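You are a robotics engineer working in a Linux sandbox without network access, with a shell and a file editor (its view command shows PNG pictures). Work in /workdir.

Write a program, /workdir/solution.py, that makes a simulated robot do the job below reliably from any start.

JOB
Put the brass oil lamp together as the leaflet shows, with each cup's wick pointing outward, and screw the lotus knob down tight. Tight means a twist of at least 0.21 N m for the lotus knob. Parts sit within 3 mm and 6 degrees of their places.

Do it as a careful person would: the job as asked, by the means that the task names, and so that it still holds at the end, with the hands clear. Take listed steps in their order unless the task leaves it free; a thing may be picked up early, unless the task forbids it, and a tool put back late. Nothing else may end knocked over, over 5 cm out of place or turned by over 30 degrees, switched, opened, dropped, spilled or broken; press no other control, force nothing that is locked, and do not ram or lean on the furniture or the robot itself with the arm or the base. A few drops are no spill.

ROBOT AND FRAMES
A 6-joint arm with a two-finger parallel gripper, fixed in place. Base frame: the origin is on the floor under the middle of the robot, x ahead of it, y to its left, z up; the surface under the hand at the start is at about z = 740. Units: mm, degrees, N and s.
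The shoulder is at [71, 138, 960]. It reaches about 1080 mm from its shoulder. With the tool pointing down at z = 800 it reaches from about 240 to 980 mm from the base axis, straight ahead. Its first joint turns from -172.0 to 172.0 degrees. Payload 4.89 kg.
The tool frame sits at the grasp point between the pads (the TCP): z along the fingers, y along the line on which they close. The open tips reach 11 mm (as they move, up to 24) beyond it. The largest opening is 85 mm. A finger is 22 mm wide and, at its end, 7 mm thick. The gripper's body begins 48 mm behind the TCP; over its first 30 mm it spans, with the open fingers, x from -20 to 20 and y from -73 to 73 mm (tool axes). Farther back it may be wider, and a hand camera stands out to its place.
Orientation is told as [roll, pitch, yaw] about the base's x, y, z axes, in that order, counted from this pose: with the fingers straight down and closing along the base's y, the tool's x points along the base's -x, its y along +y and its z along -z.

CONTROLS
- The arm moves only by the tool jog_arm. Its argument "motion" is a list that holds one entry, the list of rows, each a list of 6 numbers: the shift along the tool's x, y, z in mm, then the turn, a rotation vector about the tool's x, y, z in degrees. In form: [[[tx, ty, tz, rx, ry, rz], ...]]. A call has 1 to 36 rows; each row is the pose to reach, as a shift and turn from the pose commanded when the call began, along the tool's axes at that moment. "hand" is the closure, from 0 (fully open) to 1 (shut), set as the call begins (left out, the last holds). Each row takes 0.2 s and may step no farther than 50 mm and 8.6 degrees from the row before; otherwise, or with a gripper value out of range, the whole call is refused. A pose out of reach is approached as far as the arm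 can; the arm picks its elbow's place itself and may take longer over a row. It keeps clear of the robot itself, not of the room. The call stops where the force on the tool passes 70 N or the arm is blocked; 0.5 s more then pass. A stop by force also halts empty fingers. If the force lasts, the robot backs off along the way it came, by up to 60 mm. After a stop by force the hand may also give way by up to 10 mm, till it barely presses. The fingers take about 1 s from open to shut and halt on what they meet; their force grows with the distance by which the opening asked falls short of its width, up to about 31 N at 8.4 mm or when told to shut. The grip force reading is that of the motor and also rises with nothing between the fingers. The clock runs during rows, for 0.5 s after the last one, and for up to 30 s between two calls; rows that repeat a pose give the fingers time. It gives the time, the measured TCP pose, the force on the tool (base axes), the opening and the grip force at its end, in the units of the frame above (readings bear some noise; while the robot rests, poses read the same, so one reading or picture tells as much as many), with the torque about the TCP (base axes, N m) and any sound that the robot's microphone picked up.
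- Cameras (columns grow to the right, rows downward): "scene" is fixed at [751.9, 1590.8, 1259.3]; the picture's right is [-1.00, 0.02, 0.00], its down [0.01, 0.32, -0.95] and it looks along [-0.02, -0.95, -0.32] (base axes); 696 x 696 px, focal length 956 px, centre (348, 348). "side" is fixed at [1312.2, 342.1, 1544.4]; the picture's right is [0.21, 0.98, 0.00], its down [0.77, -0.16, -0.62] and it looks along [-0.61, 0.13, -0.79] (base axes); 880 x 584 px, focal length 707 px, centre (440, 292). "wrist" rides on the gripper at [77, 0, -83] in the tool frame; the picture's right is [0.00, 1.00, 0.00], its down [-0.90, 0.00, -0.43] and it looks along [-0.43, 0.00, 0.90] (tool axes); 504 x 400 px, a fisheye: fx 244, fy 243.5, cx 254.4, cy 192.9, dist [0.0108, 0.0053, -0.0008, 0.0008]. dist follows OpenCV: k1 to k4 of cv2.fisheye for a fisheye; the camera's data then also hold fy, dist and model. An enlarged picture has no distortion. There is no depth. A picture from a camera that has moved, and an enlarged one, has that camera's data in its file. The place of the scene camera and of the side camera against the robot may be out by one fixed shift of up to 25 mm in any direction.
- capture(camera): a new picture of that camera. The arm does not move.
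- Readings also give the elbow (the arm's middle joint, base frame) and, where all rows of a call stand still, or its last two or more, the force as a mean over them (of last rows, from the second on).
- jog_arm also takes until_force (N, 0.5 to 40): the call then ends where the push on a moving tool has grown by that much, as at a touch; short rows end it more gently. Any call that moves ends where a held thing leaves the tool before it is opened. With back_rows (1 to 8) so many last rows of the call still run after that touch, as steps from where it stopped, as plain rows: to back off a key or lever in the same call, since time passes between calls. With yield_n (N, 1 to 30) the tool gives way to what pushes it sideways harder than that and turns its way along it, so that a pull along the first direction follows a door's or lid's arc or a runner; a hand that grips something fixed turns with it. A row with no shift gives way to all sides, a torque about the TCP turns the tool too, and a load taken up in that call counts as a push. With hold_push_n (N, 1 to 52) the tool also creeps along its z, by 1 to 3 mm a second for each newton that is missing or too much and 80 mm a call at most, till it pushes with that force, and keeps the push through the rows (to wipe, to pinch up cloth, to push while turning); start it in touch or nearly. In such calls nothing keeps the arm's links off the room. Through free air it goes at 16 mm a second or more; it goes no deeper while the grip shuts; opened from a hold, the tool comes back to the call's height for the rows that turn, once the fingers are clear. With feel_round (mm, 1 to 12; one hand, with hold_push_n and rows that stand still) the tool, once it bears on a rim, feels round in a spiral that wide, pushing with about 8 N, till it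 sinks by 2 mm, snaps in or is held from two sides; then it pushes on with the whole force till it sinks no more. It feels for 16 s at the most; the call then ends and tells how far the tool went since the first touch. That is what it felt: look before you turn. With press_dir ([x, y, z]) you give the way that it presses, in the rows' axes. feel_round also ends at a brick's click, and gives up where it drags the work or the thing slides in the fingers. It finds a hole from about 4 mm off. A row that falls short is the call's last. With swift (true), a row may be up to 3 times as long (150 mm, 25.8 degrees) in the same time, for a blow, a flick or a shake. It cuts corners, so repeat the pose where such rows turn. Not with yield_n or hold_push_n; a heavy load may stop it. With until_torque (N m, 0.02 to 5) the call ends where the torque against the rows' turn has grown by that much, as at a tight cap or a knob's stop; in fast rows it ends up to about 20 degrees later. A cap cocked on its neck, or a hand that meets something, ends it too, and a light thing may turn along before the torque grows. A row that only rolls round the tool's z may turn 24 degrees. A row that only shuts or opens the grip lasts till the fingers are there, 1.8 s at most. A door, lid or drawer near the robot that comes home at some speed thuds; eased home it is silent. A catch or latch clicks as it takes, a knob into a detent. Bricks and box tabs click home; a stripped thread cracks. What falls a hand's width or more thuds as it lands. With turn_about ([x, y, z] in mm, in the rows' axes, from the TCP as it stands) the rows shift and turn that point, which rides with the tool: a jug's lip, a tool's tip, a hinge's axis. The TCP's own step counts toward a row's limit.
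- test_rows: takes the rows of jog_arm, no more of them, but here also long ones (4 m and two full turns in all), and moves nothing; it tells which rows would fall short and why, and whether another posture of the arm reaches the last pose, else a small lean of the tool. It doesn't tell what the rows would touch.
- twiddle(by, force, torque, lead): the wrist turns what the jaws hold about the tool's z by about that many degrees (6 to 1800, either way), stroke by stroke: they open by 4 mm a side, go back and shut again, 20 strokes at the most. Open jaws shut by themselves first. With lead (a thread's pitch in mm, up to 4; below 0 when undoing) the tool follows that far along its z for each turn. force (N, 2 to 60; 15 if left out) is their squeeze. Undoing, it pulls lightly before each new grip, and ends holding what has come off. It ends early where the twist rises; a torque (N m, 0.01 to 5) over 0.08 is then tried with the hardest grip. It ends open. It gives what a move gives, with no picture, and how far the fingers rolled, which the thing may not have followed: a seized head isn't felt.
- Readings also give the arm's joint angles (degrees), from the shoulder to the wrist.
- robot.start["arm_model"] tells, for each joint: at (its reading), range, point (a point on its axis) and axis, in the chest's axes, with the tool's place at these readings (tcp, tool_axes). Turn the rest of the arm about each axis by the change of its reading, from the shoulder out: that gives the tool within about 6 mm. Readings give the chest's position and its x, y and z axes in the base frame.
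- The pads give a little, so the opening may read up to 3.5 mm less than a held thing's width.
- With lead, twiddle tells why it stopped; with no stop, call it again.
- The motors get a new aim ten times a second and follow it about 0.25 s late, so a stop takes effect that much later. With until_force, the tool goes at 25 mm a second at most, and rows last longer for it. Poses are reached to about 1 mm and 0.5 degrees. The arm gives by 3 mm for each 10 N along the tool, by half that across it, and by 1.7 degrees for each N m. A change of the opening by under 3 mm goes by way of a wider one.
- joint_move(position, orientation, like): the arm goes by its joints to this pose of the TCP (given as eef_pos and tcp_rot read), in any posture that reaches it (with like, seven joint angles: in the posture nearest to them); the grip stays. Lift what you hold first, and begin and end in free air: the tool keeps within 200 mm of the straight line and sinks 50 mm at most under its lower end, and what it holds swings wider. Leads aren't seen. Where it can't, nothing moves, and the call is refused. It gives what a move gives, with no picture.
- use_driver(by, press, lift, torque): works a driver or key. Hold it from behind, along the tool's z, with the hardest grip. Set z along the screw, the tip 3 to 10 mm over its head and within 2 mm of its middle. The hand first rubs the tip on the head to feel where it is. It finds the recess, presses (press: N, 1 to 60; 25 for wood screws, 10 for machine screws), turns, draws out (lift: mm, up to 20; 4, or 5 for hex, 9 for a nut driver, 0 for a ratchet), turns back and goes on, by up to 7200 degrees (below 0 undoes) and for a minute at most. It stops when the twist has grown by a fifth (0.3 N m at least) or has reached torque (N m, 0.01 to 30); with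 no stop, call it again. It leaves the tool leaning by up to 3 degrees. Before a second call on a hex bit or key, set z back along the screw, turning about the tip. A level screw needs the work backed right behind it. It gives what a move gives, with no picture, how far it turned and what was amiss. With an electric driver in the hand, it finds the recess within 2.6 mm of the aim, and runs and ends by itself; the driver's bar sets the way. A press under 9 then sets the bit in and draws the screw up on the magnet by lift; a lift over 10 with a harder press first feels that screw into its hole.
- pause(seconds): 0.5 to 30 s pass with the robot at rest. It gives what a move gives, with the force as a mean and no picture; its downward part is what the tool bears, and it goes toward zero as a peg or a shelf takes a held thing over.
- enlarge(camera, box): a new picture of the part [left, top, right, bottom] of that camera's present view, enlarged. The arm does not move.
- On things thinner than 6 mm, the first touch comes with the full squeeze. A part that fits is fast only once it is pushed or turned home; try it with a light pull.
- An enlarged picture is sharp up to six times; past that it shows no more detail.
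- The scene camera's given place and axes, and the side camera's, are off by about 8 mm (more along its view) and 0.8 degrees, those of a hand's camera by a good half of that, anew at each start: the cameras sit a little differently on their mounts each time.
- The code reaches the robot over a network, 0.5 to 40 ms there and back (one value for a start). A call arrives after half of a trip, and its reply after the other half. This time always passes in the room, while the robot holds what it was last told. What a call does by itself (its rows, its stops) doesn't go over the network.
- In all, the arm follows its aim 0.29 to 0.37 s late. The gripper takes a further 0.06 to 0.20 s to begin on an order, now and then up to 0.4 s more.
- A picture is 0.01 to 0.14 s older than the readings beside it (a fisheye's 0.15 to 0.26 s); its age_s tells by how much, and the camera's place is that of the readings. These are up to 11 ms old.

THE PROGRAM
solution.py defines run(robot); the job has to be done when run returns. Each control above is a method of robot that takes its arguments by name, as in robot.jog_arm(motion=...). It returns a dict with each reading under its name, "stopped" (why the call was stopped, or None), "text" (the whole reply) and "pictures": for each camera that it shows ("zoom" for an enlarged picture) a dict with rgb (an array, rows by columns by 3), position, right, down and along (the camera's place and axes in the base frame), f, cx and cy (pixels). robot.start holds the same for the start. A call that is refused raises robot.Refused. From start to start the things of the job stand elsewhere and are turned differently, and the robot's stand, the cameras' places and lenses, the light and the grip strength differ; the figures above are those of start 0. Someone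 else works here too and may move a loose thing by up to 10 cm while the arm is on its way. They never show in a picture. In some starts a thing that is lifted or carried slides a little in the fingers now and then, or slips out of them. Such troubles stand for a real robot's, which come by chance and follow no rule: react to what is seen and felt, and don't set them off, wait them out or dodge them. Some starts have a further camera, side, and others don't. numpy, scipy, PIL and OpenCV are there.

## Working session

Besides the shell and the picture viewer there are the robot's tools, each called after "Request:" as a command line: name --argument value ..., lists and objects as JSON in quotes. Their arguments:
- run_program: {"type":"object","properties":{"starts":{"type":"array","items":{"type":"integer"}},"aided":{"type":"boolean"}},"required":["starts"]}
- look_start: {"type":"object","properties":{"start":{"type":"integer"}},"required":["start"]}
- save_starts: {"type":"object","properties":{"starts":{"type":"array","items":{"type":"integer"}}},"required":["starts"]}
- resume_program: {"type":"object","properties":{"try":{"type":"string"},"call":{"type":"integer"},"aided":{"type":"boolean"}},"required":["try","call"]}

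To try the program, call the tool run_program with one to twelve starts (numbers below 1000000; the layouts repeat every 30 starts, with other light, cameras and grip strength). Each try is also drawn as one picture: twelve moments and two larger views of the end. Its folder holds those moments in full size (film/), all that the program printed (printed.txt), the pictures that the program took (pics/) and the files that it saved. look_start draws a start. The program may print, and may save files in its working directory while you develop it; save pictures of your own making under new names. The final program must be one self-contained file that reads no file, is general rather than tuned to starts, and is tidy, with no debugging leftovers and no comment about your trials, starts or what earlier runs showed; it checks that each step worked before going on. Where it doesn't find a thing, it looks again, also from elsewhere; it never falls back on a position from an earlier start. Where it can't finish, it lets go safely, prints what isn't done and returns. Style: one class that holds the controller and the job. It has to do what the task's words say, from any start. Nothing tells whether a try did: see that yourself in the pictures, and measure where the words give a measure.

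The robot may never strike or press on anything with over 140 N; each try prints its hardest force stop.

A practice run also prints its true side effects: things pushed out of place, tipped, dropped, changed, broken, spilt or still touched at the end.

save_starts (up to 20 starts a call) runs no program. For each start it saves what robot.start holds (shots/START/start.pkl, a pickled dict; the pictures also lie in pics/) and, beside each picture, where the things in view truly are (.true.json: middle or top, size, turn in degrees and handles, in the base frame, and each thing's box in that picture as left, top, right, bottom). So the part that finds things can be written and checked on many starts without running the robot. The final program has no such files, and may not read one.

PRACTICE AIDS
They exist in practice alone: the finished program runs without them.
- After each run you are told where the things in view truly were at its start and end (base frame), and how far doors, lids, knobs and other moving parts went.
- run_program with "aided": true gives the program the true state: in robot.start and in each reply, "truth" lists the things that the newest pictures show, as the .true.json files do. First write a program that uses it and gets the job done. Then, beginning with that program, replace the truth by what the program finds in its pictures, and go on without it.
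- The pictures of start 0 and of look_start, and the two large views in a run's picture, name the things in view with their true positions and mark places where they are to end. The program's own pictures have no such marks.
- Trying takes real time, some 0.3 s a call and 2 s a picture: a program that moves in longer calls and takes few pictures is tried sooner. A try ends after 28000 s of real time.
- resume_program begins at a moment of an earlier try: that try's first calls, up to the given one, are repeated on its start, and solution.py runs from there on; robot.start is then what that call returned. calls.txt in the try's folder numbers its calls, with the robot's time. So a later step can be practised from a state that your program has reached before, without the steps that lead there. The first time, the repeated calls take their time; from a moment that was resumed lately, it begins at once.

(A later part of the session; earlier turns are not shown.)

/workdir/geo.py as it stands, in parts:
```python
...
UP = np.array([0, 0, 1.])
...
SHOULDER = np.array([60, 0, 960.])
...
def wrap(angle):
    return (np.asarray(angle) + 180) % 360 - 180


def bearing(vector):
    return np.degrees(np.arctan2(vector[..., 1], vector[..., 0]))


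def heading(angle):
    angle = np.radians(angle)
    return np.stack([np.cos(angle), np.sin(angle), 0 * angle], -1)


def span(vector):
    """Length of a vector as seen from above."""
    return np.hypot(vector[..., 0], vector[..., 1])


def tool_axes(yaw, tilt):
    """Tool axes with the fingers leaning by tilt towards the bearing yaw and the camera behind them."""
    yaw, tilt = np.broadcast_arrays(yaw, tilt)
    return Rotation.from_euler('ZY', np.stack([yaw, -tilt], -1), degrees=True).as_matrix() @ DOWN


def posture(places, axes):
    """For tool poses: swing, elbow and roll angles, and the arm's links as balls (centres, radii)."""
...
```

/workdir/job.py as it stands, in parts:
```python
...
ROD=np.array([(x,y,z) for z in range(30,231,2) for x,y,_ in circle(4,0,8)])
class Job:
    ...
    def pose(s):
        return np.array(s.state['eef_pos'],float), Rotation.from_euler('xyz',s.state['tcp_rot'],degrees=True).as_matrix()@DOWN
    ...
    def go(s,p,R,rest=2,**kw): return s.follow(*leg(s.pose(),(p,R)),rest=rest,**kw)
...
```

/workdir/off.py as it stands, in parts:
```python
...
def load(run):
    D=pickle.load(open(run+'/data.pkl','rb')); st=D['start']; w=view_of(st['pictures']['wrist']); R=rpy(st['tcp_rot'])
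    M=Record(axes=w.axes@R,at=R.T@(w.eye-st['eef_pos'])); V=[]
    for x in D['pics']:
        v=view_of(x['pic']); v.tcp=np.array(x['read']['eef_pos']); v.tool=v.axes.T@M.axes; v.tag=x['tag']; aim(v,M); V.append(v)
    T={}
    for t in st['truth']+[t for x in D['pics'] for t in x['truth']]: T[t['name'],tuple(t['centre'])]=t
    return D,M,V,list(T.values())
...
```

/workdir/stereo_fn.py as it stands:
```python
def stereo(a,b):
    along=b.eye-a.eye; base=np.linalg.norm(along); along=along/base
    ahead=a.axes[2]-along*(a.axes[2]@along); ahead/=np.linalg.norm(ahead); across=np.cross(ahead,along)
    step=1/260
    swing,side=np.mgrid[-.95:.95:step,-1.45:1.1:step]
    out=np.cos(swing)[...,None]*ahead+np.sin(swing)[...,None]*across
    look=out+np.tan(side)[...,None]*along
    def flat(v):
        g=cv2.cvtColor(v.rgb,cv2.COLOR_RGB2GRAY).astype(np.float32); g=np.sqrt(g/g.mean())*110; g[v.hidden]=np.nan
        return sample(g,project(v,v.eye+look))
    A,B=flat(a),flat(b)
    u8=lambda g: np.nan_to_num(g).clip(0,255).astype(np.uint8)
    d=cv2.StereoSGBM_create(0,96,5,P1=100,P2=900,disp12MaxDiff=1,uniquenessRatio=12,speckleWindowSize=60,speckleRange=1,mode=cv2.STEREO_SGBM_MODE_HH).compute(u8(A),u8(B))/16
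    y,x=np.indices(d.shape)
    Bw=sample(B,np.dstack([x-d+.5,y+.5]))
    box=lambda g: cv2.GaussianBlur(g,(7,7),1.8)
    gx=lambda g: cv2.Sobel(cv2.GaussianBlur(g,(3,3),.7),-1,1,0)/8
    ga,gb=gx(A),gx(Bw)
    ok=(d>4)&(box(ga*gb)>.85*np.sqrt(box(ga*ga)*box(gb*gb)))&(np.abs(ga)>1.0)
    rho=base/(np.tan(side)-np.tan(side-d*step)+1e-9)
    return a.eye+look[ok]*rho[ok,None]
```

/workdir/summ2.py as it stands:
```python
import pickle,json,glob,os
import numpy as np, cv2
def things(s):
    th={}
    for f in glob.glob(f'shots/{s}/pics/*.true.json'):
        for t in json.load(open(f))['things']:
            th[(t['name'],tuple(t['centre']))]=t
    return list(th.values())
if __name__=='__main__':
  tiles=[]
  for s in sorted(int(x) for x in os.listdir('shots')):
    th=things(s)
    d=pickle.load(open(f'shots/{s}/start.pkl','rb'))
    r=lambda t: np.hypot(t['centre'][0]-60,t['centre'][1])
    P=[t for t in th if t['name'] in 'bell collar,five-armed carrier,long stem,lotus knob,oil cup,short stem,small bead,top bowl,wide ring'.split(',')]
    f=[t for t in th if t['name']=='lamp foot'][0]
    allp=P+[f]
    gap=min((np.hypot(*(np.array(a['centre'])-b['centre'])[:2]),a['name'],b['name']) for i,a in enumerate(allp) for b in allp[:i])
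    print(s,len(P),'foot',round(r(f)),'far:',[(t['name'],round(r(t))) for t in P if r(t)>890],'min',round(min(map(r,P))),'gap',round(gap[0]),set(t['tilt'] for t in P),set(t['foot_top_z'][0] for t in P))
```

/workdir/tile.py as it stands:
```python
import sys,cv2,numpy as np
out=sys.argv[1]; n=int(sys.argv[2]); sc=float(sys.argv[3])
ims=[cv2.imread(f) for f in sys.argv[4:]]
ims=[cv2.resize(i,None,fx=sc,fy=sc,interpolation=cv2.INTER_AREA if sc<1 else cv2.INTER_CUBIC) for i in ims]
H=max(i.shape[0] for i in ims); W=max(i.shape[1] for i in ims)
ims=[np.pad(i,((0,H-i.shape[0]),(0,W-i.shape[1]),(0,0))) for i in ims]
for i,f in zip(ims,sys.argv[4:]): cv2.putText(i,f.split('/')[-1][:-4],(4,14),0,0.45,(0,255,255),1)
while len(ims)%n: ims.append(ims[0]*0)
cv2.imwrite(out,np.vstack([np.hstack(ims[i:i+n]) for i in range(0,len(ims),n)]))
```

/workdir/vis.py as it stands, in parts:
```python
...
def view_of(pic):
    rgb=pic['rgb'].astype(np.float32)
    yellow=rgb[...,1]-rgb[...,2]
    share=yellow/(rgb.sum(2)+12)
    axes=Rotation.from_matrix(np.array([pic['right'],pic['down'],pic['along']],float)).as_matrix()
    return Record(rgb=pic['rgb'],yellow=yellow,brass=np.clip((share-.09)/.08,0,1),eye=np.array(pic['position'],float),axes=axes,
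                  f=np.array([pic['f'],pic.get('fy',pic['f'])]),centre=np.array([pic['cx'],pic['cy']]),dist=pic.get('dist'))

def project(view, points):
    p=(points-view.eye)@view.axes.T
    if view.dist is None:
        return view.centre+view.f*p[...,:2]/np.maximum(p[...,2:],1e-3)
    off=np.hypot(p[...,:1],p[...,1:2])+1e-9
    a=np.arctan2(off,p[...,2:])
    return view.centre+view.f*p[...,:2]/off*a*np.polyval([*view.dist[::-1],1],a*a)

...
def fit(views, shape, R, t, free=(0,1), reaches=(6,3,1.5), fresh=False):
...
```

```bash
cd /workdir && cat > exp.py <<'EOF'
def run(robot):
    s=Job(robot)
    c=np.array([[525.1,510.4,741.8],[93.2,525.8,741.8],[519.8,361.6,1006.8]])
    u,v=np.meshgrid(np.linspace(0,1,200),np.linspace(0,1,100)); L=c[0]+u.reshape(-1,1)*(c[1]-c[0])+v.reshape(-1,1)*(c[2]-c[0]); tree=cKDTree(L)
    def gap(p,R):
        sw,b,ro,C,rad=posture(p[None],R[None]); g=tree.query(C[0])[0]-rad; return round(g.min(),1),g.argmin(),b.round(1)
    def press():
        l=[l for l in s.state['text'].split('\n') if 'hardest' in l]; return l[0].split(':')[1] if l else ''
    for P,yaw,tilt,d in (((420,650,940),60,38,(0,0,-3)),((645,790,880),45,30,(0,0,-3)),((420,760,840),60,38,(0,-3,0))):
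        p=np.array(P,float); R=tool_axes(yaw,tilt)
        a,A=s.pose(); s.go(np.r_[a[:2],1090]-(20*heading(bearing(a))),A,0); s.go(p*[.95,.95,0]+UP*1060,R,0); s.go(p,R)
        before=press(); bad=0
        for k in range(30):
            p=p+d; s.go(p,R,1); q,Q=s.pose(); print(p,(q-p).round(1),gap(q,Q),s.state['elbow'],press())
            if press()!=before or np.linalg.norm(q-p)>3.5 or gap(q,Q)[0]<-12 or s.state['stopped']: break
        uv=project(view_of(robot.start['pictures']['scene']),np.array([380,366,1020.])); u=np.clip(uv,130,560).astype(int).tolist()
        robot.enlarge(camera='scene',box=[u[0]-130,u[1]-130,u[0]+130,u[1]+130])
        if 'side' in robot.start['pictures']: robot.capture(camera='side')
        s.go(np.array(P,float),R)
EOF
cat geo.py vis.py stereo_fn.py job.py exp.py > solution.py; cat > t4.py <<'EOF'
import pickle,numpy as np
from solution import *
D=pickle.load(open('runs/008_start16/data.pkl','rb'))
L=D['clutter'][:3500]
tree=cKDTree(L)
for P,yaw,tilt,d in (((420,650,940),60,38,(0,0,-3)),((645,790,880),45,30,(0,0,-3)),((420,760,840),60,38,(0,-3,0))):
    for k in (0,10,20,30):
        p=np.array(P,float)+k*np.array(d); sw,b,ro,C,rad=posture(p[None],tool_axes(yaw,tilt)[None]); dd,i=tree.query(C[0]); g=dd-rad; k=g.argmin()
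        print(p,yaw,tilt,b.round(1),ro.round(),g[k].round(1),k,C[0,k].round(),L[i[k]].round(), cKDTree(ROD+D['F']).query(C[0])[0].min().round())
EOF
python3 t4.py
```

```text
[420. 650. 940.] 60 38 [102.6] [-9.] 23.2 33 [ 402.  364. 1070.] [ 401.  366. 1007.] 258.0
[420. 650. 910.] 60 38 [103.6] [-9.] -6.8 33 [ 402.  364. 1040.] [ 401.  366. 1007.] 252.0
[420. 650. 880.] 60 38 [104.3] [-9.] -36.0 33 [ 402.  364. 1010.] [ 401.  366. 1007.] 248.0
[420. 650. 850.] 60 38 [104.7] [-9.] -37.1 34 [380. 383. 980.] [383. 382. 980.] 248.0
[645. 790. 880.] 45 30 [38.8] [1.] 56.9 24 [ 427.  386. 1099.] [ 426.  365. 1007.] 284.0
[645. 790. 850.] 45 30 [39.9] [1.] 39.4 24 [ 429.  389. 1080.] [ 426.  365. 1007.] 279.0
[645. 790. 820.] 45 30 [40.4] [1.] 21.8 24 [ 431.  391. 1061.] [ 432.  365. 1007.] 277.0
[645. 790. 790.] 45 30 [40.5] [1.] 5.6 24 [ 434.  393. 1040.] [ 432.  365. 1007.] 277.0
[420. 760. 840.] 60 38 [85.4] [-4.] 33.6 28 [ 353.  422. 1053.] [ 351.  368. 1007.] 156.0
[420. 730. 840.] 60 38 [91.1] [-6.] 14.9 33 [415. 449. 969.] [415. 402. 942.] 179.0
[420. 700. 840.] 60 38 [96.4] [-7.] -13.0 33 [411. 417. 970.] [408. 393. 958.] 204.0
[420. 670. 840.] 60 38 [101.5] [-8.] -37.2 33 [406. 385. 970.] [408. 387. 969.] 230.0
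```

```bash
cd /workdir && sed -i 's/((420,650,940),60,38,(0,0,-3)),((645,790,880),45,30,(0,0,-3)),((420,760,840),60,38,(0,-3,0))/((420,650,965),60,38,(0,0,-3)),((668,818,880),45,30,(0,0,-4)),((420,765,850),60,38,(0,-3,0))/' exp.py t4.py && python3 t4.py && cat geo.py vis.py stereo_fn.py job.py exp.py > solution.py
```

```text
[420. 650. 965.] 60 38 [101.6] [-9.] 48.2 33 [ 402.  364. 1095.] [ 401.  366. 1007.] 267.0
[420. 650. 935.] 60 38 [102.8] [-9.] 18.2 33 [ 402.  364. 1065.] [ 401.  366. 1007.] 257.0
[420. 650. 905.] 60 38 [103.8] [-9.] -11.8 33 [ 402.  364. 1035.] [ 401.  366. 1007.] 251.0
[420. 650. 875.] 60 38 [104.4] [-9.] -36.9 33 [ 402.  364. 1005.] [ 401.  366. 1007.] 248.0
[668. 818. 880.] 45 30 [18.] [1.] -1.4 12 [ 209.  353. 1051.] [ 213.  373. 1007.] 289.0
[668. 818. 840.] 45 30 [20.5] [1.] -11.5 12 [ 211.  355. 1041.] [ 213.  373. 1007.] 282.0
[668. 818. 800.] 45 30 [21.2] [1.] -26.7 22 [ 408.  369. 1018.] [ 407.  366. 1007.] 281.0
[668. 818. 760.] 45 30 [20.4] [1.] -46.9 16 [ 291.  364. 1011.] [ 288.  370. 1007.] 281.0
[420. 765. 850.] 60 38 [84.4] [-4.] 41.2 28 [ 352.  426. 1061.] [ 351.  368. 1007.] 153.0
[420. 735. 850.] 60 38 [90.1] [-5.] 23.1 29 [ 362.  416. 1044.] [ 363.  367. 1007.] 175.0
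[420. 705. 850.] 60 38 [95.5] [-7.] -3.4 33 [412. 423. 980.] [408. 390. 964.] 200.0
[420. 675. 850.] 60 38 [100.6] [-8.] -31.3 33 [407. 391. 980.] [408. 384. 974.] 225.0
```

Request:
run_program --starts '[16]' --aided true

```text
start 16: the program ran to its end; ended at 65 s after 56 calls; force stops 0; side effects: none; picture: runs/009_start16/film.png
truly, at the start (base frame, mm): lamp foot middle [269.0, 805.0, 855.0], turned 91.0 degrees; bell collar middle [385.0, 729.0, 752.0], turned 138.0 degrees; long stem middle [486.0, 831.0, 765.0], turned -135.0 degrees; wide ring middle [219.0, 697.0, 749.0], turned 146.0 degrees; five-armed carrier middle [507.0, 654.0, 751.0], turned -179.0 degrees; short stem middle [549.0, 910.0, 758.0], turned -124.0 degrees; top bowl middle [345.0, 626.0, 753.0], turned 113.0 degrees; small bead middle [390.0, 799.0, 747.0], turned -72.0 degrees; oil cup middle [221.0, 599.0, 754.0], turned -97.0 degrees; oil cup middle [59.0, 775.0, 754.0], turned 65.0 degrees; oil cup middle [129.0, 734.0, 754.0], turned 101.0 degrees; oil cup middle [380.0, 891.0, 754.0], turned -163.0 degrees; oil cup middle [126.0, 628.0, 754.0], turned -180.0 degrees; lotus knob middle [53.0, 611.0, 766.0], turned -30.0 degrees; star die middle [-70.0, 595.0, 748.0], turned 0.0 degrees; wooden piston middle [-80.0, 680.0, 776.0], turned 0.0 degrees
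truly, at the end (base frame, mm): lamp foot middle [269.0, 805.0, 855.0], turned 91.0 degrees; bell collar middle [385.0, 729.0, 752.0], turned 138.0 degrees; long stem middle [486.0, 831.0, 765.0], turned -135.0 degrees; wide ring middle [219.0, 697.0, 749.0], turned 146.0 degrees; five-armed carrier middle [507.0, 654.0, 751.0], turned -179.0 degrees; short stem middle [549.0, 910.0, 758.0], turned -124.0 degrees; top bowl middle [345.0, 626.0, 753.0], turned 113.0 degrees; small bead middle [390.0, 799.0, 747.0], turned -72.0 degrees; oil cup middle [221.0, 599.0, 754.0], turned -97.0 degrees; oil cup middle [59.0, 775.0, 754.0], turned 65.0 degrees; oil cup middle [129.0, 734.0, 754.0], turned 101.0 degrees; oil cup middle [380.0, 891.0, 754.0], turned -163.0 degrees; oil cup middle [126.0, 628.0, 754.0], turned -180.0 degrees; lotus knob middle [53.0, 611.0, 766.0], turned -30.0 degrees; leaflet middle [312.0, 389.0, 873.0], turned 173.0 degrees
oat64(36.9), np.int64(28), array([85.9])) [237.5, 259.1, 1246.9]  81 N
[420. 756. 850.] [-0.3  0.4 -0.5] (np.float64(37.1), np.int64(28), array([86.])) [237.3, 257.0, 1247.1]  81 N
[420. 753. 850.] [ 0.6 -0.1  0.6] (np.float64(36.4), np.int64(28), array([86.6])) [233.2, 256.3, 1251.9]  81 N
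[420. 750. 850.] [-0.4  0.6 -0.3] (np.float64(33.5), np.int64(28), array([87.3])) [233.2, 256.3, 1251.9]  81 N
[420. 747. 850.] [ 0.3 -0.1  0.7] (np.float64(31.2), np.int64(29), array([87.9])) [236.3, 253.2, 1252.8]  81 N
[420. 744. 850.] [-0.1 -1.2  0. ] (np.float64(28.1), np.int64(29), array([88.8])) [236.2, 252.2, 1253.9]  81 N
[420. 741. 850.] [ 0.2  0.4 -0.1] (np.float64(28.4), np.int64(29), array([88.8])) [233.9, 250.9, 1254.3]  81 N
[420. 738. 850.] [-0.5  0.4  0.5] (np.float64(25.2), np.int64(29), array([89.6])) [237.6, 247.6, 1259.1]  81 N
[420. 735. 850.] [-0.1 -0.6 -0.4] (np.float64(22.7), np.int64(29), array([90.2])) [236.9, 248.5, 1260.1]  81 N
[420. 732. 850.] [0.2 0.7 0.1] (np.float64(22.4), np.int64(29), array([90.4])) [233.6, 245.0, 1260.3]  81 N
[420. 729. 850.] [-0.9  0.  -0.9] (np.float64(17.8), np.int64(33), array([91.4])) [235.8, 244.7, 1260.0]  81 N
[420. 726. 850.] [-0.4 -0.2  0.9] (np.float64(16.3), np.int64(33), array([91.8])) [235.8, 240.0, 1264.3]  81 N
[420. 723. 850.] [ 0.6  0.7 -0.2] (np.float64(13.8), np.int64(33), array([92.1])) [231.8, 239.4, 1264.4]  81 N
[420. 720. 850.] [-0.1 -0.6 -0.2] (np.float64(9.3), np.int64(33), array([93.1])) [233.6, 239.9, 1261.6]  81 N
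[420. 717. 850.] [ 0.  -0.7  0.8] (np.float64(8.5), np.int64(33), array([93.4])) [234.8, 238.6, 1271.3]  81 N
[420. 714. 850.] [ 0.3  0.5 -0.4] (np.float64(5.1), np.int64(33), array([93.8])) [234.2, 235.5, 1266.7]  81 N
[420. 711. 850.] [-0.1  0.7  0.4] (np.float64(2.4), np.int64(33), array([94.4])) [233.6, 231.7, 1268.4]  81 N
[420. 708. 850.] [-0.1 -0.9 -0.7] (np.float64(-0.9), np.int64(33), array([95.])) [235.8, 233.2, 1271.6]  81 N
[420. 705. 850.] [0.4 0.3 0.5] (np.float64(-4.1), np.int64(33), array([95.4])) [234.3, 229.0, 1271.2]  81 N
[420. 702. 850.] [ 0.6  0.2 -0.2] (np.float64(-5.9), np.int64(33), array([95.8])) [234.0, 229.2, 1270.6]  81 N
[420. 699. 850.] [-0.6  0.2  0. ] (np.float64(-9.5), np.int64(33), array([96.7])) [233.6, 226.5, 1275.3]  81 N
[420. 696. 850.] [0.6 0.2 0. ] (np.float64(-10.7), np.int64(33), array([96.9])) [230.6, 223.1, 1276.2]  81 N
[420. 693. 850.] [-0.2 -0.2  0.6] (np.float64(-15.8), np.int64(33), array([97.7])) [233.3, 224.9, 1279.0]  81 N
```

```bash
cd /workdir && sed 's/np.float64//;s/np.int64//;s/array//' runs/009_start16/printed.txt | head -32; ls runs/009_start16/pics; python3 tile.py v/a.png 3 0.8 runs/009_start16/pics/*zoom.png
```

```text
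[420. 650. 962.] [ 0.4 -0.4  0.1] ((46.2), (33), ([101.6])) [183.4, 147.6, 1336.0] 
[420. 650. 959.] [-0.5  0.5 -0.6] ((40.7), (33), ([101.9])) [183.8, 151.8, 1338.6] 
[420. 650. 956.] [ 0.3 -0.5  0.3] ((38.7), (33), ([102.1])) [186.1, 151.5, 1334.2] 
[420. 650. 953.] [-0.3  0.5 -0.4] ((36.5), (33), ([101.9])) [186.6, 155.8, 1336.3] 
[420. 650. 950.] [ 0.3 -0.3  0.4] ((34.8), (33), ([102.1])) [186.6, 155.8, 1336.3] 
[420. 650. 947.] [ 0.5 -0.4 -0.7] ((28.7), (33), ([102.5])) [189.4, 156.0, 1336.1] 
[420. 650. 944.] [-0.8  0.4  0.4] ((26.5), (33), ([102.6])) [192.9, 156.1, 1331.3] 
[420. 650. 941.] [ 0.1 -0.3  0.5] ((25.8), (33), ([102.4])) [193.4, 158.3, 1329.9] 
[420. 650. 938.] [-0.2  0.  -0.6] ((21.8), (33), ([102.6])) [192.5, 158.8, 1332.8] 
[420. 650. 935.] [0.4 0.9 2.4] ((18.7), (33), ([102.8])) [195.7, 161.5, 1330.7] 
[420. 650. 932.] [ 1.4 -0.5  2.1] ((16.1), (33), ([103.])) [195.8, 159.4, 1330.3] 
[420. 650. 929.] [-0.8  0.3  1.3] ((14.3), (33), ([102.9])) [195.7, 162.7, 1329.2] 
[420. 650. 926.] [-0.3  1.5  1.7] ((8.7), (33), ([103.1])) [198.3, 168.1, 1326.8]  50 N
stopped stopped in row 9: the arm was blocked (upper arm on something outside); the commanded pose is now the measured one
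stopped stopped in row 3: the arm was blocked (upper arm on something outside); the commanded pose is now the measured one
[668. 818. 876.] [-0.8  0.1 31.1] ((11.8), (12), ([19.1])) [339.6, 298.4, 1080.1]  81 N
stopped stopped in row 2: the arm was blocked (upper arm on something outside); the commanded pose is now the measured one
[420. 762. 850.] [0.1 0.3 0.6] ((39.7), (28), ([85.])) [237.7, 260.3, 1246.8]  81 N
[420. 759. 850.] [-0.1 -1.  -0.5] ((36.9), (28), ([85.9])) [237.5, 259.1, 1246.9]  81 N
[420. 756. 850.] [-0.3  0.4 -0.5] ((37.1), (28), ([86.])) [237.3, 257.0, 1247.1]  81 N
[420. 753. 850.] [ 0.6 -0.1  0.6] ((36.4), (28), ([86.6])) [233.2, 256.3, 1251.9]  81 N
[420. 750. 850.] [-0.4  0.6 -0.3] ((33.5), (28), ([87.3])) [233.2, 256.3, 1251.9]  81 N
[420. 747. 850.] [ 0.3 -0.1  0.7] ((31.2), (29), ([87.9])) [236.3, 253.2, 1252.8]  81 N
[420. 744. 850.] [-0.1 -1.2  0. ] ((28.1), (29), ([88.8])) [236.2, 252.2, 1253.9]  81 N
[420. 741. 850.] [ 0.2  0.4 -0.1] ((28.4), (29), ([88.8])) [233.9, 250.9, 1254.3]  81 N
[420. 738. 850.] [-0.5  0.4  0.5] ((25.2), (29), ([89.6])) [237.6, 247.6, 1259.1]  81 N
[420. 735. 850.] [-0.1 -0.6 -0.4] ((22.7), (29), ([90.2])) [236.9, 248.5, 1260.1]  81 N
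[420. 732. 850.] [0.2 0.7 0.1] ((22.4), (29), ([90.4])) [233.6, 245.0, 1260.3]  81 N
[420. 729. 850.] [-0.9  0.  -0.9] ((17.8), (33), ([91.4])) [235.8, 244.7, 1260.0]  81 N
[420. 726. 850.] [-0.4 -0.2  0.9] ((16.3), (33), ([91.8])) [235.8, 240.0, 1264.3]  81 N
[420. 723. 850.] [ 0.6  0.7 -0.2] ((13.8), (33), ([92.1])) [231.8, 239.4, 1264.4]  81 N
[420. 720. 850.] [-0.1 -0.6 -0.2] ((9.3), (33), ([93.1])) [233.6, 239.9, 1261.6]  81 N
000_scene.json
000_scene.png
000_side.json
000_side.png
000_wrist.json
000_wrist.png
020_zoom.json
020_zoom.png
021_side.json
021_side.png
029_zoom.json
029_zoom.png
030_side.json
030_side.png
065_zoom.json
065_zoom.png
066_side.json
066_side.png
```

View /workdir/v/a.png

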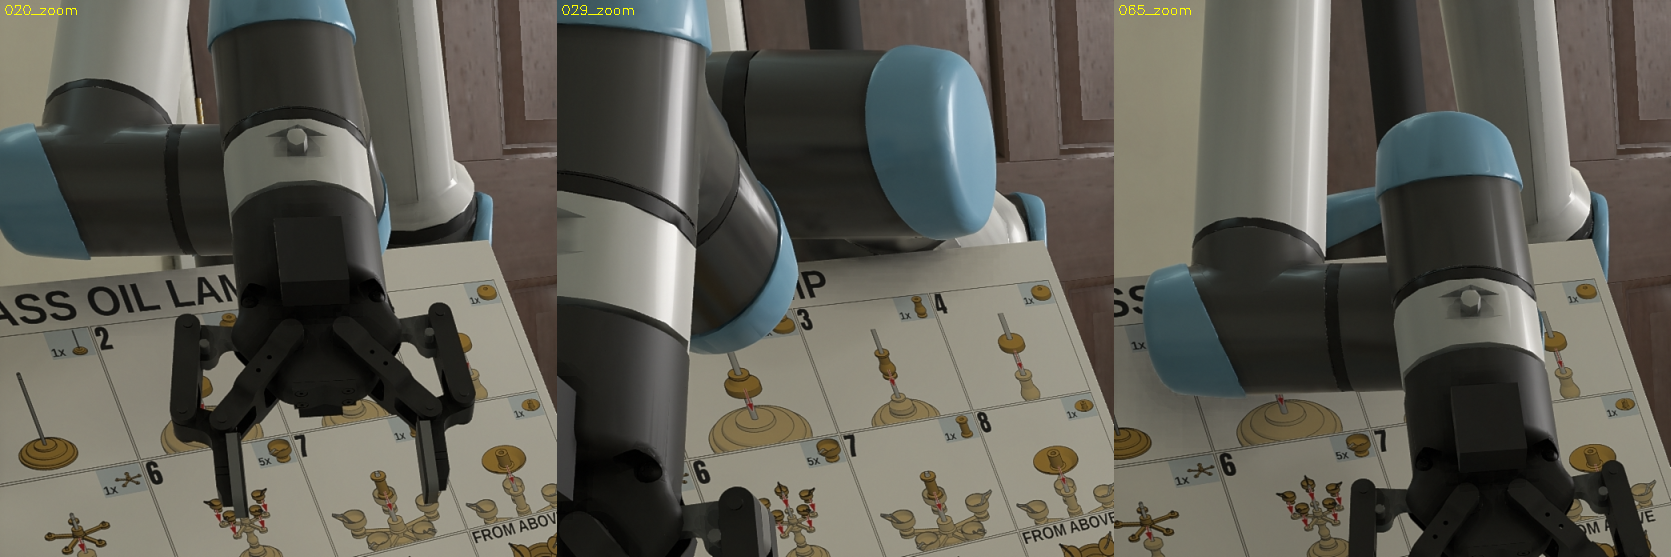

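```bash
cd /workdir && cat > exp.py <<'EOF'
def run(robot):
    s=Job(robot)
    def press():
        l=[l for l in s.state['text'].split('\n') if 'hardest' in l]; return l[0].split(':')[1] if l else ''
    R=tool_axes(0,0); a,A=s.pose(); s.go(np.r_[a[:2],1090],A,0); s.go(np.array([400,350,1070.]),R,hand=1)
    for y in (350,358,366,374,382,400):
        s.go(np.array([400,y,1065.]),R,0)
        p,A=s.pose(); s.state=robot.jog_arm(motion=[[[0,0,k*4,0,0,0] for k in range(1,19 if y<400 else 28)]],until_force=2)
        print('tip',y,(s.pose()[0]-24*UP).round(1),s.state['wrist_force'],s.state['stopped'] is not None)
        s.go(np.array([400,y,1065.]),R,0)
    top=np.array([269,805,970.])
    for off,yaw in ((127,75),(60,75)):
        R=tool_axes(yaw,60)
        def spot(p):
            sw,b,ro,C,rad=posture(p[None],R[None]); return C[0,38]-off*heading(sw[0]+90),b
        def solve_for(h):
            p=np.array([300,1000,1000.])
            for _ in range(30): p=p+(top+h*UP-spot(p)[0])*.7
            return p
        p=solve_for(75); s.go(solve_for(200)*[.8,.8,1],R,0); s.go(solve_for(200),R,0); s.go(p,R); total=0
        for h in np.arange(72,25,-3.):
            p=solve_for(h); s.go(p,R,1); q,Q=s.pose(); total+=q[2]-p[2]; print(off,h,(spot(q)[0]-top).round(1),spot(q)[1].round(),(q-p).round(1),round(total,1),press())
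            if total>4.5 or s.state['stopped']: break
        uv=project(view_of(robot.start['pictures']['scene']),top); u=np.clip(uv,100,590).astype(int).tolist()
        robot.enlarge(camera='scene',box=[u[0]-100,u[1]-100,u[0]+100,u[1]+100])
        s.go(solve_for(200),R)
EOF
cat geo.py vis.py stereo_fn.py job.py exp.py > solution.py
```

```text
(no output)
```

Request:
run_program --starts '[16]' --aided true

```text
start 16: the program ran to its end; ended at 57 s after 32 calls; force stops 0; side effects: none; picture: runs/010_start16/film.png
truly, at the start (base frame, mm): lamp foot middle [269.0, 805.0, 855.0], turned 91.0 degrees; bell collar middle [385.0, 729.0, 752.0], turned 138.0 degrees; long stem middle [486.0, 831.0, 765.0], turned -135.0 degrees; wide ring middle [219.0, 697.0, 749.0], turned 146.0 degrees; five-armed carrier middle [507.0, 654.0, 751.0], turned -179.0 degrees; short stem middle [549.0, 910.0, 758.0], turned -124.0 degrees; top bowl middle [345.0, 626.0, 753.0], turned 113.0 degrees; small bead middle [390.0, 799.0, 747.0], turned -72.0 degrees; oil cup middle [221.0, 599.0, 754.0], turned -97.0 degrees; oil cup middle [59.0, 775.0, 754.0], turned 65.0 degrees; oil cup middle [129.0, 734.0, 754.0], turned 101.0 degrees; oil cup middle [380.0, 891.0, 754.0], turned -163.0 degrees; oil cup middle [126.0, 628.0, 754.0], turned -180.0 degrees; lotus knob middle [53.0, 611.0, 766.0], turned -30.0 degrees; star die middle [-70.0, 595.0, 748.0], turned 0.0 degrees; wooden piston middle [-80.0, 680.0, 776.0], turned 0.0 degrees
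truly, at the end (base frame, mm): lamp foot middle [269.0, 805.0, 855.0], turned 91.0 degrees; bell collar middle [385.0, 729.0, 752.0], turned 138.0 degrees; long stem middle [486.0, 831.0, 765.0], turned -135.0 degrees; wide ring middle [219.0, 697.0, 749.0], turned 146.0 degrees; five-armed carrier middle [507.0, 654.0, 751.0], turned -179.0 degrees; short stem middle [549.0, 910.0, 758.0], turned -124.0 degrees; top bowl middle [345.0, 626.0, 753.0], turned 113.0 degrees; small bead middle [390.0, 799.0, 747.0], turned -72.0 degrees; oil cup middle [221.0, 599.0, 754.0], turned -97.0 degrees; oil cup middle [59.0, 775.0, 754.0], turned 65.0 degrees; oil cup middle [129.0, 734.0, 754.0], turned 101.0 degrees; oil cup middle [380.0, 891.0, 754.0], turned -163.0 degrees; oil cup middle [126.0, 628.0, 754.0], turned -180.0 degrees; lotus knob middle [53.0, 611.0, 766.0], turned -30.0 degrees
tip 350 [401.8 350.4 969.1] [0.3, 0.5, 0.7] False
tip 358 [ 400.1  361.  1004.2] [-0.2, -0.6, 0.8] True
tip 366 [ 399.   366.9 1004.9] [0.0, 0.6, -0.8] True
tip 374 [400.8 374.6 999.3] [0.6, 0.0, -0.3] True
tip 382 [399.5 383.2 985.1] [0.3, -0.7, -0.8] True
tip 400 [399.5 400.1 945.5] [0.3, -0.2, 0.5] True
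stopped stopped in row 2: the arm was blocked (upper arm on something outside); the commanded pose is now the measured one
127 72.0 [ -7.5 -31.8 164.8] [0.] [ -7.4 -31.7  92.8] 92.8  71 N
stopped stopped in row 2: the arm was blocked (upper arm on something outside); the commanded pose is now the measured one
60 72.0 [-10.4 -28.9 168.5] [0.] [-10.4 -28.9  96.5] 96.5  78 N
```

```bash
cd /workdir && cat > exp.py <<'EOF'
def run(robot):
    s=Job(robot)
    def press():
        l=[l for l in s.state['text'].split('\n') if 'hardest' in l]; return l[0].split(':')[1] if l else ''
    top=np.array([619.3,-171.5,970.])
    a,A=s.pose(); s.go(np.r_[a[:2],1120],A,0)
    for off,yaw,tilt,fw in ((140,45,38,0),(140,45,38,-30),(70,45,38,0),(170,45,38,0),(140,-10,45,0)):
        R=tool_axes(yaw,tilt)
        def spot(p):
            sw,b,ro,C,rad=posture(p[None],R[None]); return C[0,38]-off*heading(sw[0]+90)-fw*heading(sw[0]),b
        def solve_for(h):
            p=np.array([830,50,900.])
            for _ in range(60): p=p+(top+h*UP-spot(p)[0])*.4
            assert spot(p)[1][0]>30
            return p
        s.go(solve_for(250),R,0); s.go(solve_for(80),R); total=0
        for h in np.arange(75,15,-3.):
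            p=solve_for(h); s.go(p,R,1); q,Q=s.pose(); total+=q[2]-p[2]
            if total>2: print(off,fw,h,(spot(q)[0]-top).round(1),(q-p).round(1),round(total,1),press())
            if total>4.5 or s.state['stopped']: break
        uv=project(view_of(robot.start['pictures']['scene']),top); u=np.clip(uv,100,590).astype(int).tolist()
        r=robot.enlarge(camera='scene',box=[u[0]-80,u[1]-80,u[0]+80,u[1]+80])
        print(h,[t['centre'] for t in r['truth'] if t['name']=='lamp foot'])
        s.go(solve_for(250),R)
EOF
cat geo.py vis.py stereo_fn.py job.py exp.py > solution.py
```

```text
(no output)
```

Request:
run_program --starts '[6]' --aided true

```text
start 6: the program ran to its end; ended at 89 s after 68 calls; force stops 0; side effects: none; picture: runs/011_start6/film.png
truly, at the start (base frame, mm): lamp foot middle [619.0, -171.0, 855.0], turned -27.0 degrees; bell collar middle [851.0, -270.0, 752.0], turned -164.0 degrees; long stem middle [820.0, -393.0, 765.0], turned -148.0 degrees; wide ring middle [710.0, -305.0, 749.0], turned 155.0 degrees; five-armed carrier middle [551.0, -426.0, 751.0], turned 111.0 degrees; short stem middle [755.0, -190.0, 758.0], turned -74.0 degrees; top bowl middle [528.0, 25.0, 753.0], turned 90.0 degrees; small bead middle [601.0, 90.0, 747.0], turned 132.0 degrees; oil cup middle [687.0, -25.0, 754.0], turned -2.0 degrees; oil cup middle [756.0, -5.0, 754.0], turned -83.0 degrees; oil cup middle [843.0, -135.0, 754.0], turned 65.0 degrees; oil cup middle [761.0, 78.0, 754.0], turned -6.0 degrees; oil cup middle [756.0, -376.0, 754.0], turned -86.0 degrees; lotus knob middle [845.0, 67.0, 766.0], turned 154.0 degrees; wooden piston middle [630.0, 180.0, 776.0], turned -90.0 degrees; press barrel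 middle [715.0, 180.0, 768.0], turned -90.0 degrees
truly, at the end (base frame, mm): lamp foot middle [619.0, -172.0, 855.0], turned -27.0 degrees; bell collar middle [851.0, -270.0, 752.0], turned -164.0 degrees; long stem middle [820.0, -393.0, 765.0], turned -148.0 degrees; wide ring middle [710.0, -305.0, 749.0], turned 155.0 degrees; five-armed carrier middle [551.0, -426.0, 751.0], turned 111.0 degrees; short stem middle [755.0, -190.0, 758.0], turned -74.0 degrees; top bowl middle [528.0, 25.0, 753.0], turned 90.0 degrees; small bead middle [601.0, 90.0, 747.0], turned 132.0 degrees; oil cup middle [687.0, -25.0, 754.0], turned -2.0 degrees; oil cup middle [756.0, -5.0, 754.0], turned -83.0 degrees; oil cup middle [843.0, -135.0, 754.0], turned 65.0 degrees; oil cup middle [761.0, 78.0, 754.0], turned -6.0 degrees; oil cup middle [756.0, -376.0, 754.0], turned -86.0 degrees; lotus knob middle [845.0, 67.0, 766.0], turned 154.0 degrees
140 0 60.0 [ 0.7  0.5 62.7] [0.5 0.6 2.7] 2.6 
140 0 57.0 [ 2.4 -0.  65.8] [2.2 0.1 8.8] 11.4  67 N
57.0 [[619.0, -172.0, 855.0]]
140 -30 57.0 [ 1.8 -1.4 62.6] [ 2.  -1.6  5.5] 5.9  67 N
57.0 [[619.0, -171.0, 855.0]]
70 0 33.0 [ 0.4 -0.  37.6] [0.4 0.  4.6] 5.9  67 N
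33.0 [[619.0, -172.0, 855.0]]
170 0 45.0 [ 0.   1.2 46.5] [-0.3  1.5  1.6] 2.1  67 N
170 0 42.0 [ 2.2  0.6 48.8] [1.9 0.9 6.9] 9.1  67 N
42.0 [[619.0, -172.0, 855.0]]
140 0 60.0 [ 1.7  0.9 66.1] [1.4 1.2 6.1] 7.2  67 N
60.0 [[619.0, -172.0, 855.0]]
```

```bash
cd /workdir && cat > exp.py <<'EOF'
def run(robot):
    s=Job(robot)
    def press():
        l=[l for l in s.state['text'].split('\n') if 'hardest' in l]; return l[0].split(':')[1] if l else ''
    E=np.linspace([519.8,362.5,1005],[100,377.5,1005],400)
    def report():
        q=s.state['joint angles']; out,side=heading(q[0]),heading(q[0]+90); a=np.radians(q[1]); b=a+np.radians(q[3])
        u=np.sin(a)*out+np.cos(a)*UP; f=np.sin(b)*out+np.cos(b)*UP; el=SHOULDER+425*u; res=[]
        for A,B in ((SHOULDER+138*side,el+138*side),(el+7*side,el+138*side),(el+7*side,el+392*f+7*side)):
            L=np.linspace(A,B,101); d=cKDTree(E).query(L)[0]; res.append((float(d.min().round(1)),int(d.argmin())))
        return q[:4],res
    a,A=s.pose(); s.go(np.r_[a[:2],1120],A,0)
    for sw,bend in ((56,22),(46,22),(36,18),(29,25)):
        R=tool_axes(sw,30)
        def solve_for(lean):
            a=np.radians(lean); b=a+np.radians(bend)
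            fore=SHOULDER+(425*np.sin(a)+392*np.sin(b))*heading(sw)+(425*np.cos(a)+392*np.cos(b))*UP+134*heading(sw+90)
            return fore+100*(np.cos(np.radians(30))*heading(sw)+.5*UP)+242*R[:,2]
        s.go(solve_for(62),R,0); s.go(solve_for(71),R); total=0
        for lean in np.arange(71.5,86,.3):
            p=solve_for(lean)
            if p[2]<800: break
            s.go(p,R,1); q,Q=s.pose(); total+=q[2]-p[2]
            if total>2.5: print(sw,round(lean,1),(q-p).round(1),round(total,1),press(),report())
            if total>6 or s.state['stopped']: break
        r=robot.capture(camera='side'); print('end',report(),[(t['centre'],t['yaw']) for t in r['truth'] if t['name']=='leaflet'])
        s.go(solve_for(62),R)
EOF
cat geo.py vis.py stereo_fn.py job.py exp.py > solution.py
```

```text
(no output)
```

Request:
run_program --starts '[16]' --aided true

```text
start 16: the program ran to its end; ended at 64 s after 50 calls; force stops 0; side effects: none; picture: runs/012_start16/film.png
truly, at the start (base frame, mm): lamp foot middle [269.0, 805.0, 855.0], turned 91.0 degrees; bell collar middle [385.0, 729.0, 752.0], turned 138.0 degrees; long stem middle [486.0, 831.0, 765.0], turned -135.0 degrees; wide ring middle [219.0, 697.0, 749.0], turned 146.0 degrees; five-armed carrier middle [507.0, 654.0, 751.0], turned -179.0 degrees; short stem middle [549.0, 910.0, 758.0], turned -124.0 degrees; top bowl middle [345.0, 626.0, 753.0], turned 113.0 degrees; small bead middle [390.0, 799.0, 747.0], turned -72.0 degrees; oil cup middle [221.0, 599.0, 754.0], turned -97.0 degrees; oil cup middle [59.0, 775.0, 754.0], turned 65.0 degrees; oil cup middle [129.0, 734.0, 754.0], turned 101.0 degrees; oil cup middle [380.0, 891.0, 754.0], turned -163.0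 degrees; oil cup middle [126.0, 628.0, 754.0], turned -180.0 degrees; lotus knob middle [53.0, 611.0, 766.0], turned -30.0 degrees; star die middle [-70.0, 595.0, 748.0], turned 0.0 degrees; wooden piston middle [-80.0, 680.0, 776.0], turned 0.0 degrees
truly, at the end (base frame, mm): lamp foot middle [269.0, 805.0, 855.0], turned 91.0 degrees; bell collar middle [385.0, 729.0, 752.0], turned 138.0 degrees; long stem middle [486.0, 831.0, 765.0], turned -135.0 degrees; wide ring middle [219.0, 697.0, 749.0], turned 146.0 degrees; five-armed carrier middle [507.0, 654.0, 751.0], turned -179.0 degrees; short stem middle [549.0, 910.0, 758.0], turned -124.0 degrees; top bowl middle [345.0, 626.0, 753.0], turned 113.0 degrees; small bead middle [390.0, 799.0, 747.0], turned -72.0 degrees; oil cup middle [221.0, 599.0, 754.0], turned -97.0 degrees; oil cup middle [59.0, 775.0, 754.0], turned 65.0 degrees; oil cup middle [129.0, 734.0, 754.0], turned 101.0 degrees; oil cup middle [380.0, 891.0, 754.0], turned -163.0 degrees; oil cup middle [126.0, 628.0, 754.0], turned -180.0 degrees; lotus knob middle [53.0, 611.0, 766.0], turned -30.0 degrees
56 72.7 [-0.3  0.5  2.4] 3.5  ([56.0, 72.6, 0.0, 22.1], [(63.7, 82), (82.1, 44), (78.7, 12)])
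56 73.0 [-0.   0.5 -0. ] 3.5  ([55.9, 73.0, 0.0, 22.0], [(61.3, 83), (79.3, 44), (75.7, 12)])
56 73.3 [ 0.4 -0.5  1.3] 4.8  33 N ([56.0, 73.3, 0.0, 21.8], [(59.5, 83), (77.1, 43), (73.6, 11)])
56 73.6 [-0.3  0.2  0.2] 5.0  42 N ([56.1, 73.8, 0.0, 21.6], [(56.4, 83), (73.6, 41), (70.0, 11)])
56 73.9 [-1.  -0.   0.1] 5.1  43 N ([55.9, 73.9, 0.0, 22.0], [(55.9, 83), (72.9, 42), (68.8, 11)])
56 74.2 [ 0.3 -0.4  0.2] 5.3  46 N ([56.0, 74.2, 0.0, 22.0], [(54.0, 83), (70.7, 40), (66.6, 11)])
56 74.5 [0.1 0.5 1.6] 6.9  55 N ([56.0, 74.7, 0.0, 21.5], [(51.0, 83), (67.1, 39), (63.2, 11)])
end ([56.0, 74.7, 0.0, 21.5], [(51.0, 83), (67.1, 39), (63.2, 11)]) []
46 72.7 [ 0.6 -0.2  2.7] 4.5  55 N ([46.1, 73.0, 0.0, 20.9], [(67.2, 86), (79.3, 82), (72.4, 27)])
46 73.0 [-1.1  0.6  0.4] 4.9  55 N ([46.0, 72.9, 0.0, 22.3], [(67.9, 86), (80.0, 82), (70.6, 28)])
46 73.3 [-0.  -1.2  1.4] 6.3  55 N ([46.0, 73.3, 0.0, 22.0], [(65.4, 87), (77.1, 81), (67.7, 27)])
end ([46.0, 73.3, 0.0, 22.0], [(65.4, 87), (77.1, 81), (67.7, 27)]) []
36 72.7 [ 0.1 -0.9  2.9] 4.6  55 N ([36.0, 72.6, 0.0, 17.8], [(82.3, 93), (84.5, 100), (82.4, 46)])
36 73.0 [0.5 0.2 2.1] 6.7  62 N ([36.0, 73.4, 0.0, 17.1], [(77.1, 94), (78.7, 100), (76.6, 46)])
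end ([36.0, 73.4, 0.0, 17.1], [(77.1, 94), (78.7, 100), (76.6, 46)]) []
29 73.0 [ 0.2 -0.6  1. ] 3.2  62 N ([29.1, 73.1, 0.0, 24.7], [(93.2, 100), (93.2, 100), (102.0, 46)])
29 73.3 [-0.4  1.5  1.4] 4.6  62 N ([29.0, 73.5, 0.0, 24.5], [(90.9, 100), (90.9, 100), (101.1, 46)])
29 73.6 [ 0.2 -0.7  0.5] 5.1  62 N ([29.0, 73.6, 0.0, 25.0], [(90.2, 100), (90.2, 100), (99.8, 46)])
29 73.9 [ 0.4 -0.5  1.5] 6.6  62 N ([29.1, 74.1, 0.0, 24.5], [(86.7, 100), (86.7, 100), (97.3, 45)])
end ([29.1, 74.1, 0.0, 24.5], [(86.7, 100), (86.7, 100), (97.3, 45)]) []
```

```bash
cd /workdir
cat > t5.py <<'EOF'
from geo import *
from summ2 import things
import os
for s in sorted(int(x) for x in os.listdir('shots')):
    th=things(s); f=[t for t in th if t['name']=='lamp foot'][0]; F=np.array(f['centre'])
    L=[t for t in th if t['name']=='leaflet' and span(np.array(t['centre'])-F)<500]
    n=sum(t['name'] in 'bell collar,five-armed carrier,long stem,lotus knob,oil cup,short stem,small bead,top bowl,wide ring'.split(',') for t in th)
    if not L: print(s,n,'foot',round(span(F-SHOULDER)),round(bearing(F-SHOULDER))); continue
    t=L[0]; c=np.array(t['centre'])-52*heading(t['yaw']-90)-SHOULDER
    ends=[c+k*210*heading(t['yaw']) for k in (-1,1)]
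    print(s,n,'foot',round(span(F-SHOULDER)),round(bearing(F-SHOULDER)),'edge dist',round(c@heading(t['yaw']-90)),'normal',wrap(t['yaw']-90),[(round(span(e)),round(bearing(e))) for e in ends],t['centre'],t['yaw'])
EOF
python3 t5.py
```

```text
0 13 foot 736 35 edge dist 369 normal 44.0 [(551, -4), (369, 46)] [501.0, 149.0, 873.0] 134.0
1 13 foot 807 87
2 13 foot 852 73
3 13 foot 784 80 edge dist 313 normal 88.0 [(433, 44), (336, 109)] [161.0, 362.0, 873.0] 178.0
4 13 foot 791 76
5 13 foot 848 66 edge dist 350 normal 90.0 [(509, 43), (354, 98)] [220.0, 402.0, 873.0] 180.0
6 13 foot 585 -17
7 13 foot 785 72 edge dist 342 normal 90.0 [(606, 34), (351, 77)] [350.0, 394.0, 873.0] 180.0
8 13 foot 727 40
9 13 foot 745 71 edge dist 312 normal 85.0 [(550, 30), (313, 79)] [334.0, 341.0, 873.0] 175.0
10 13 foot 752 68 edge dist 335 normal 83.0 [(571, 29), (337, 76)] [358.0, 353.0, 873.0] 173.0
11 13 foot 701 75 edge dist 286 normal 88.0 [(477, 35), (289, 96)] [243.0, 332.0, 873.0] 178.0
12 13 foot 737 67 edge dist 268 normal 95.0 [(638, 30), (312, 64)] [400.0, 351.0, 873.0] -175.0
13 13 foot 781 68
14 13 foot 754 33
15 13 foot 682 -23
16 13 foot 832 75
17 13 foot 882 36 edge dist 358 normal 44.0 [(468, 4), (376, 62)] [419.0, 218.0, 873.0] 134.0
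19 13 foot 703 33 edge dist 315 normal 40.0 [(499, -11), (317, 46)] [455.0, 100.0, 873.0] 130.0
20 13 foot 741 78 edge dist 282 normal 89.0 [(448, 38), (292, 103)] [203.0, 332.0, 873.0] 179.0
21 13 foot 694 -46
22 13 foot 744 7
23 13 foot 658 -17 edge dist 228 normal -3.0 [(464, -64), (228, 1)] [329.0, -209.0, 873.0] 87.0
24 13 foot 801 34
25 13 foot 746 67 edge dist 286 normal 91.0 [(509, 35), (286, 91)] [265.0, 342.0, 873.0] -179.0
26 13 foot 827 31 edge dist 290 normal 46.0 [(452, -4), (299, 60)] [396.0, 151.0, 873.0] 136.0
27 13 foot 785 76
28 13 foot 739 66 edge dist 263 normal 92.0 [(553, 30), (271, 78)] [325.0, 324.0, 873.0] -178.0
29 13 foot 766 78 edge dist 358 normal 85.0 [(494, 41), (367, 97)] [226.0, 397.0, 873.0] 175.0
48 13 foot 710 29 edge dist 285 normal 49.0 [(454, -2), (292, 62)] [389.0, 160.0, 873.0] 139.0
```

```bash
cd /workdir && cat > exp.py <<'EOF'
def run(robot):
    s=Job(robot)
    def press():
        l=[l for l in s.state['text'].split('\n') if 'hardest' in l]; return l[0].split(':')[1] if l else ''
    F=[t for t in robot.start['truth'] if t['name']=='lamp foot'][0]['centre']
    c,yaw,plan=((329,-209,1005),87,((-43,25,44),(-62,20,50))) if F[1]<0 else ((350,394,1005),180,((37,38,61),(37,72,46),(37,95,38)))
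    c=np.array(c)-52*heading(yaw-90); E=np.linspace(c-210*heading(yaw),c+210*heading(yaw),400)
    def report():
        q=s.state['joint angles']; out,side=heading(q[0]),heading(q[0]+90); a=np.radians(q[1]); b=a+np.radians(q[3])
        u=np.sin(a)*out+np.cos(a)*UP; f=np.sin(b)*out+np.cos(b)*UP; el=SHOULDER+425*u; res=[]
        for A,B in ((SHOULDER+138*side,el+138*side),(el+7*side,el+138*side),(el+7*side,el+392*f+7*side)):
            L=np.linspace(A,B,101); d=cKDTree(E).query(L)[0]; res.append((float(d.min().round(1)),int(d.argmin())))
        return q[:4],res
    a,A=s.pose(); s.go(np.r_[a[:2],1150],A,0)
    for sw,bend,l0 in plan:
        R=tool_axes(sw,55)
        def solve_for(lean):
            a=np.radians(lean); b=a+np.radians(bend)
            fore=SHOULDER+(425*np.sin(a)+392*np.sin(b))*heading(sw)+(425*np.cos(a)+392*np.cos(b))*UP+134*heading(sw+90)
            return fore+100*(np.cos(np.radians(55))*heading(sw)+np.sin(np.radians(55))*UP)+242*R[:,2]
        s.go(solve_for(l0-14),R,0); s.go(solve_for(l0),R); total=0; print('begin',report())
        for lean in np.arange(l0+.4,86,.4):
            p=solve_for(lean)
            if p[2]<815: break
            s.go(p,R,1); q,Q=s.pose(); total+=q[2]-p[2]
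            if total>2.: print(sw,round(lean,1),round(total,1),press(),report())
            if total>5 or s.state['stopped'] or min(r[0] for r in report()[1])<30: break
        print('end',report())
        s.go(solve_for(l0-14),R)
EOF
cat geo.py vis.py stereo_fn.py job.py exp.py > solution.py
```

```text
(no output)
```

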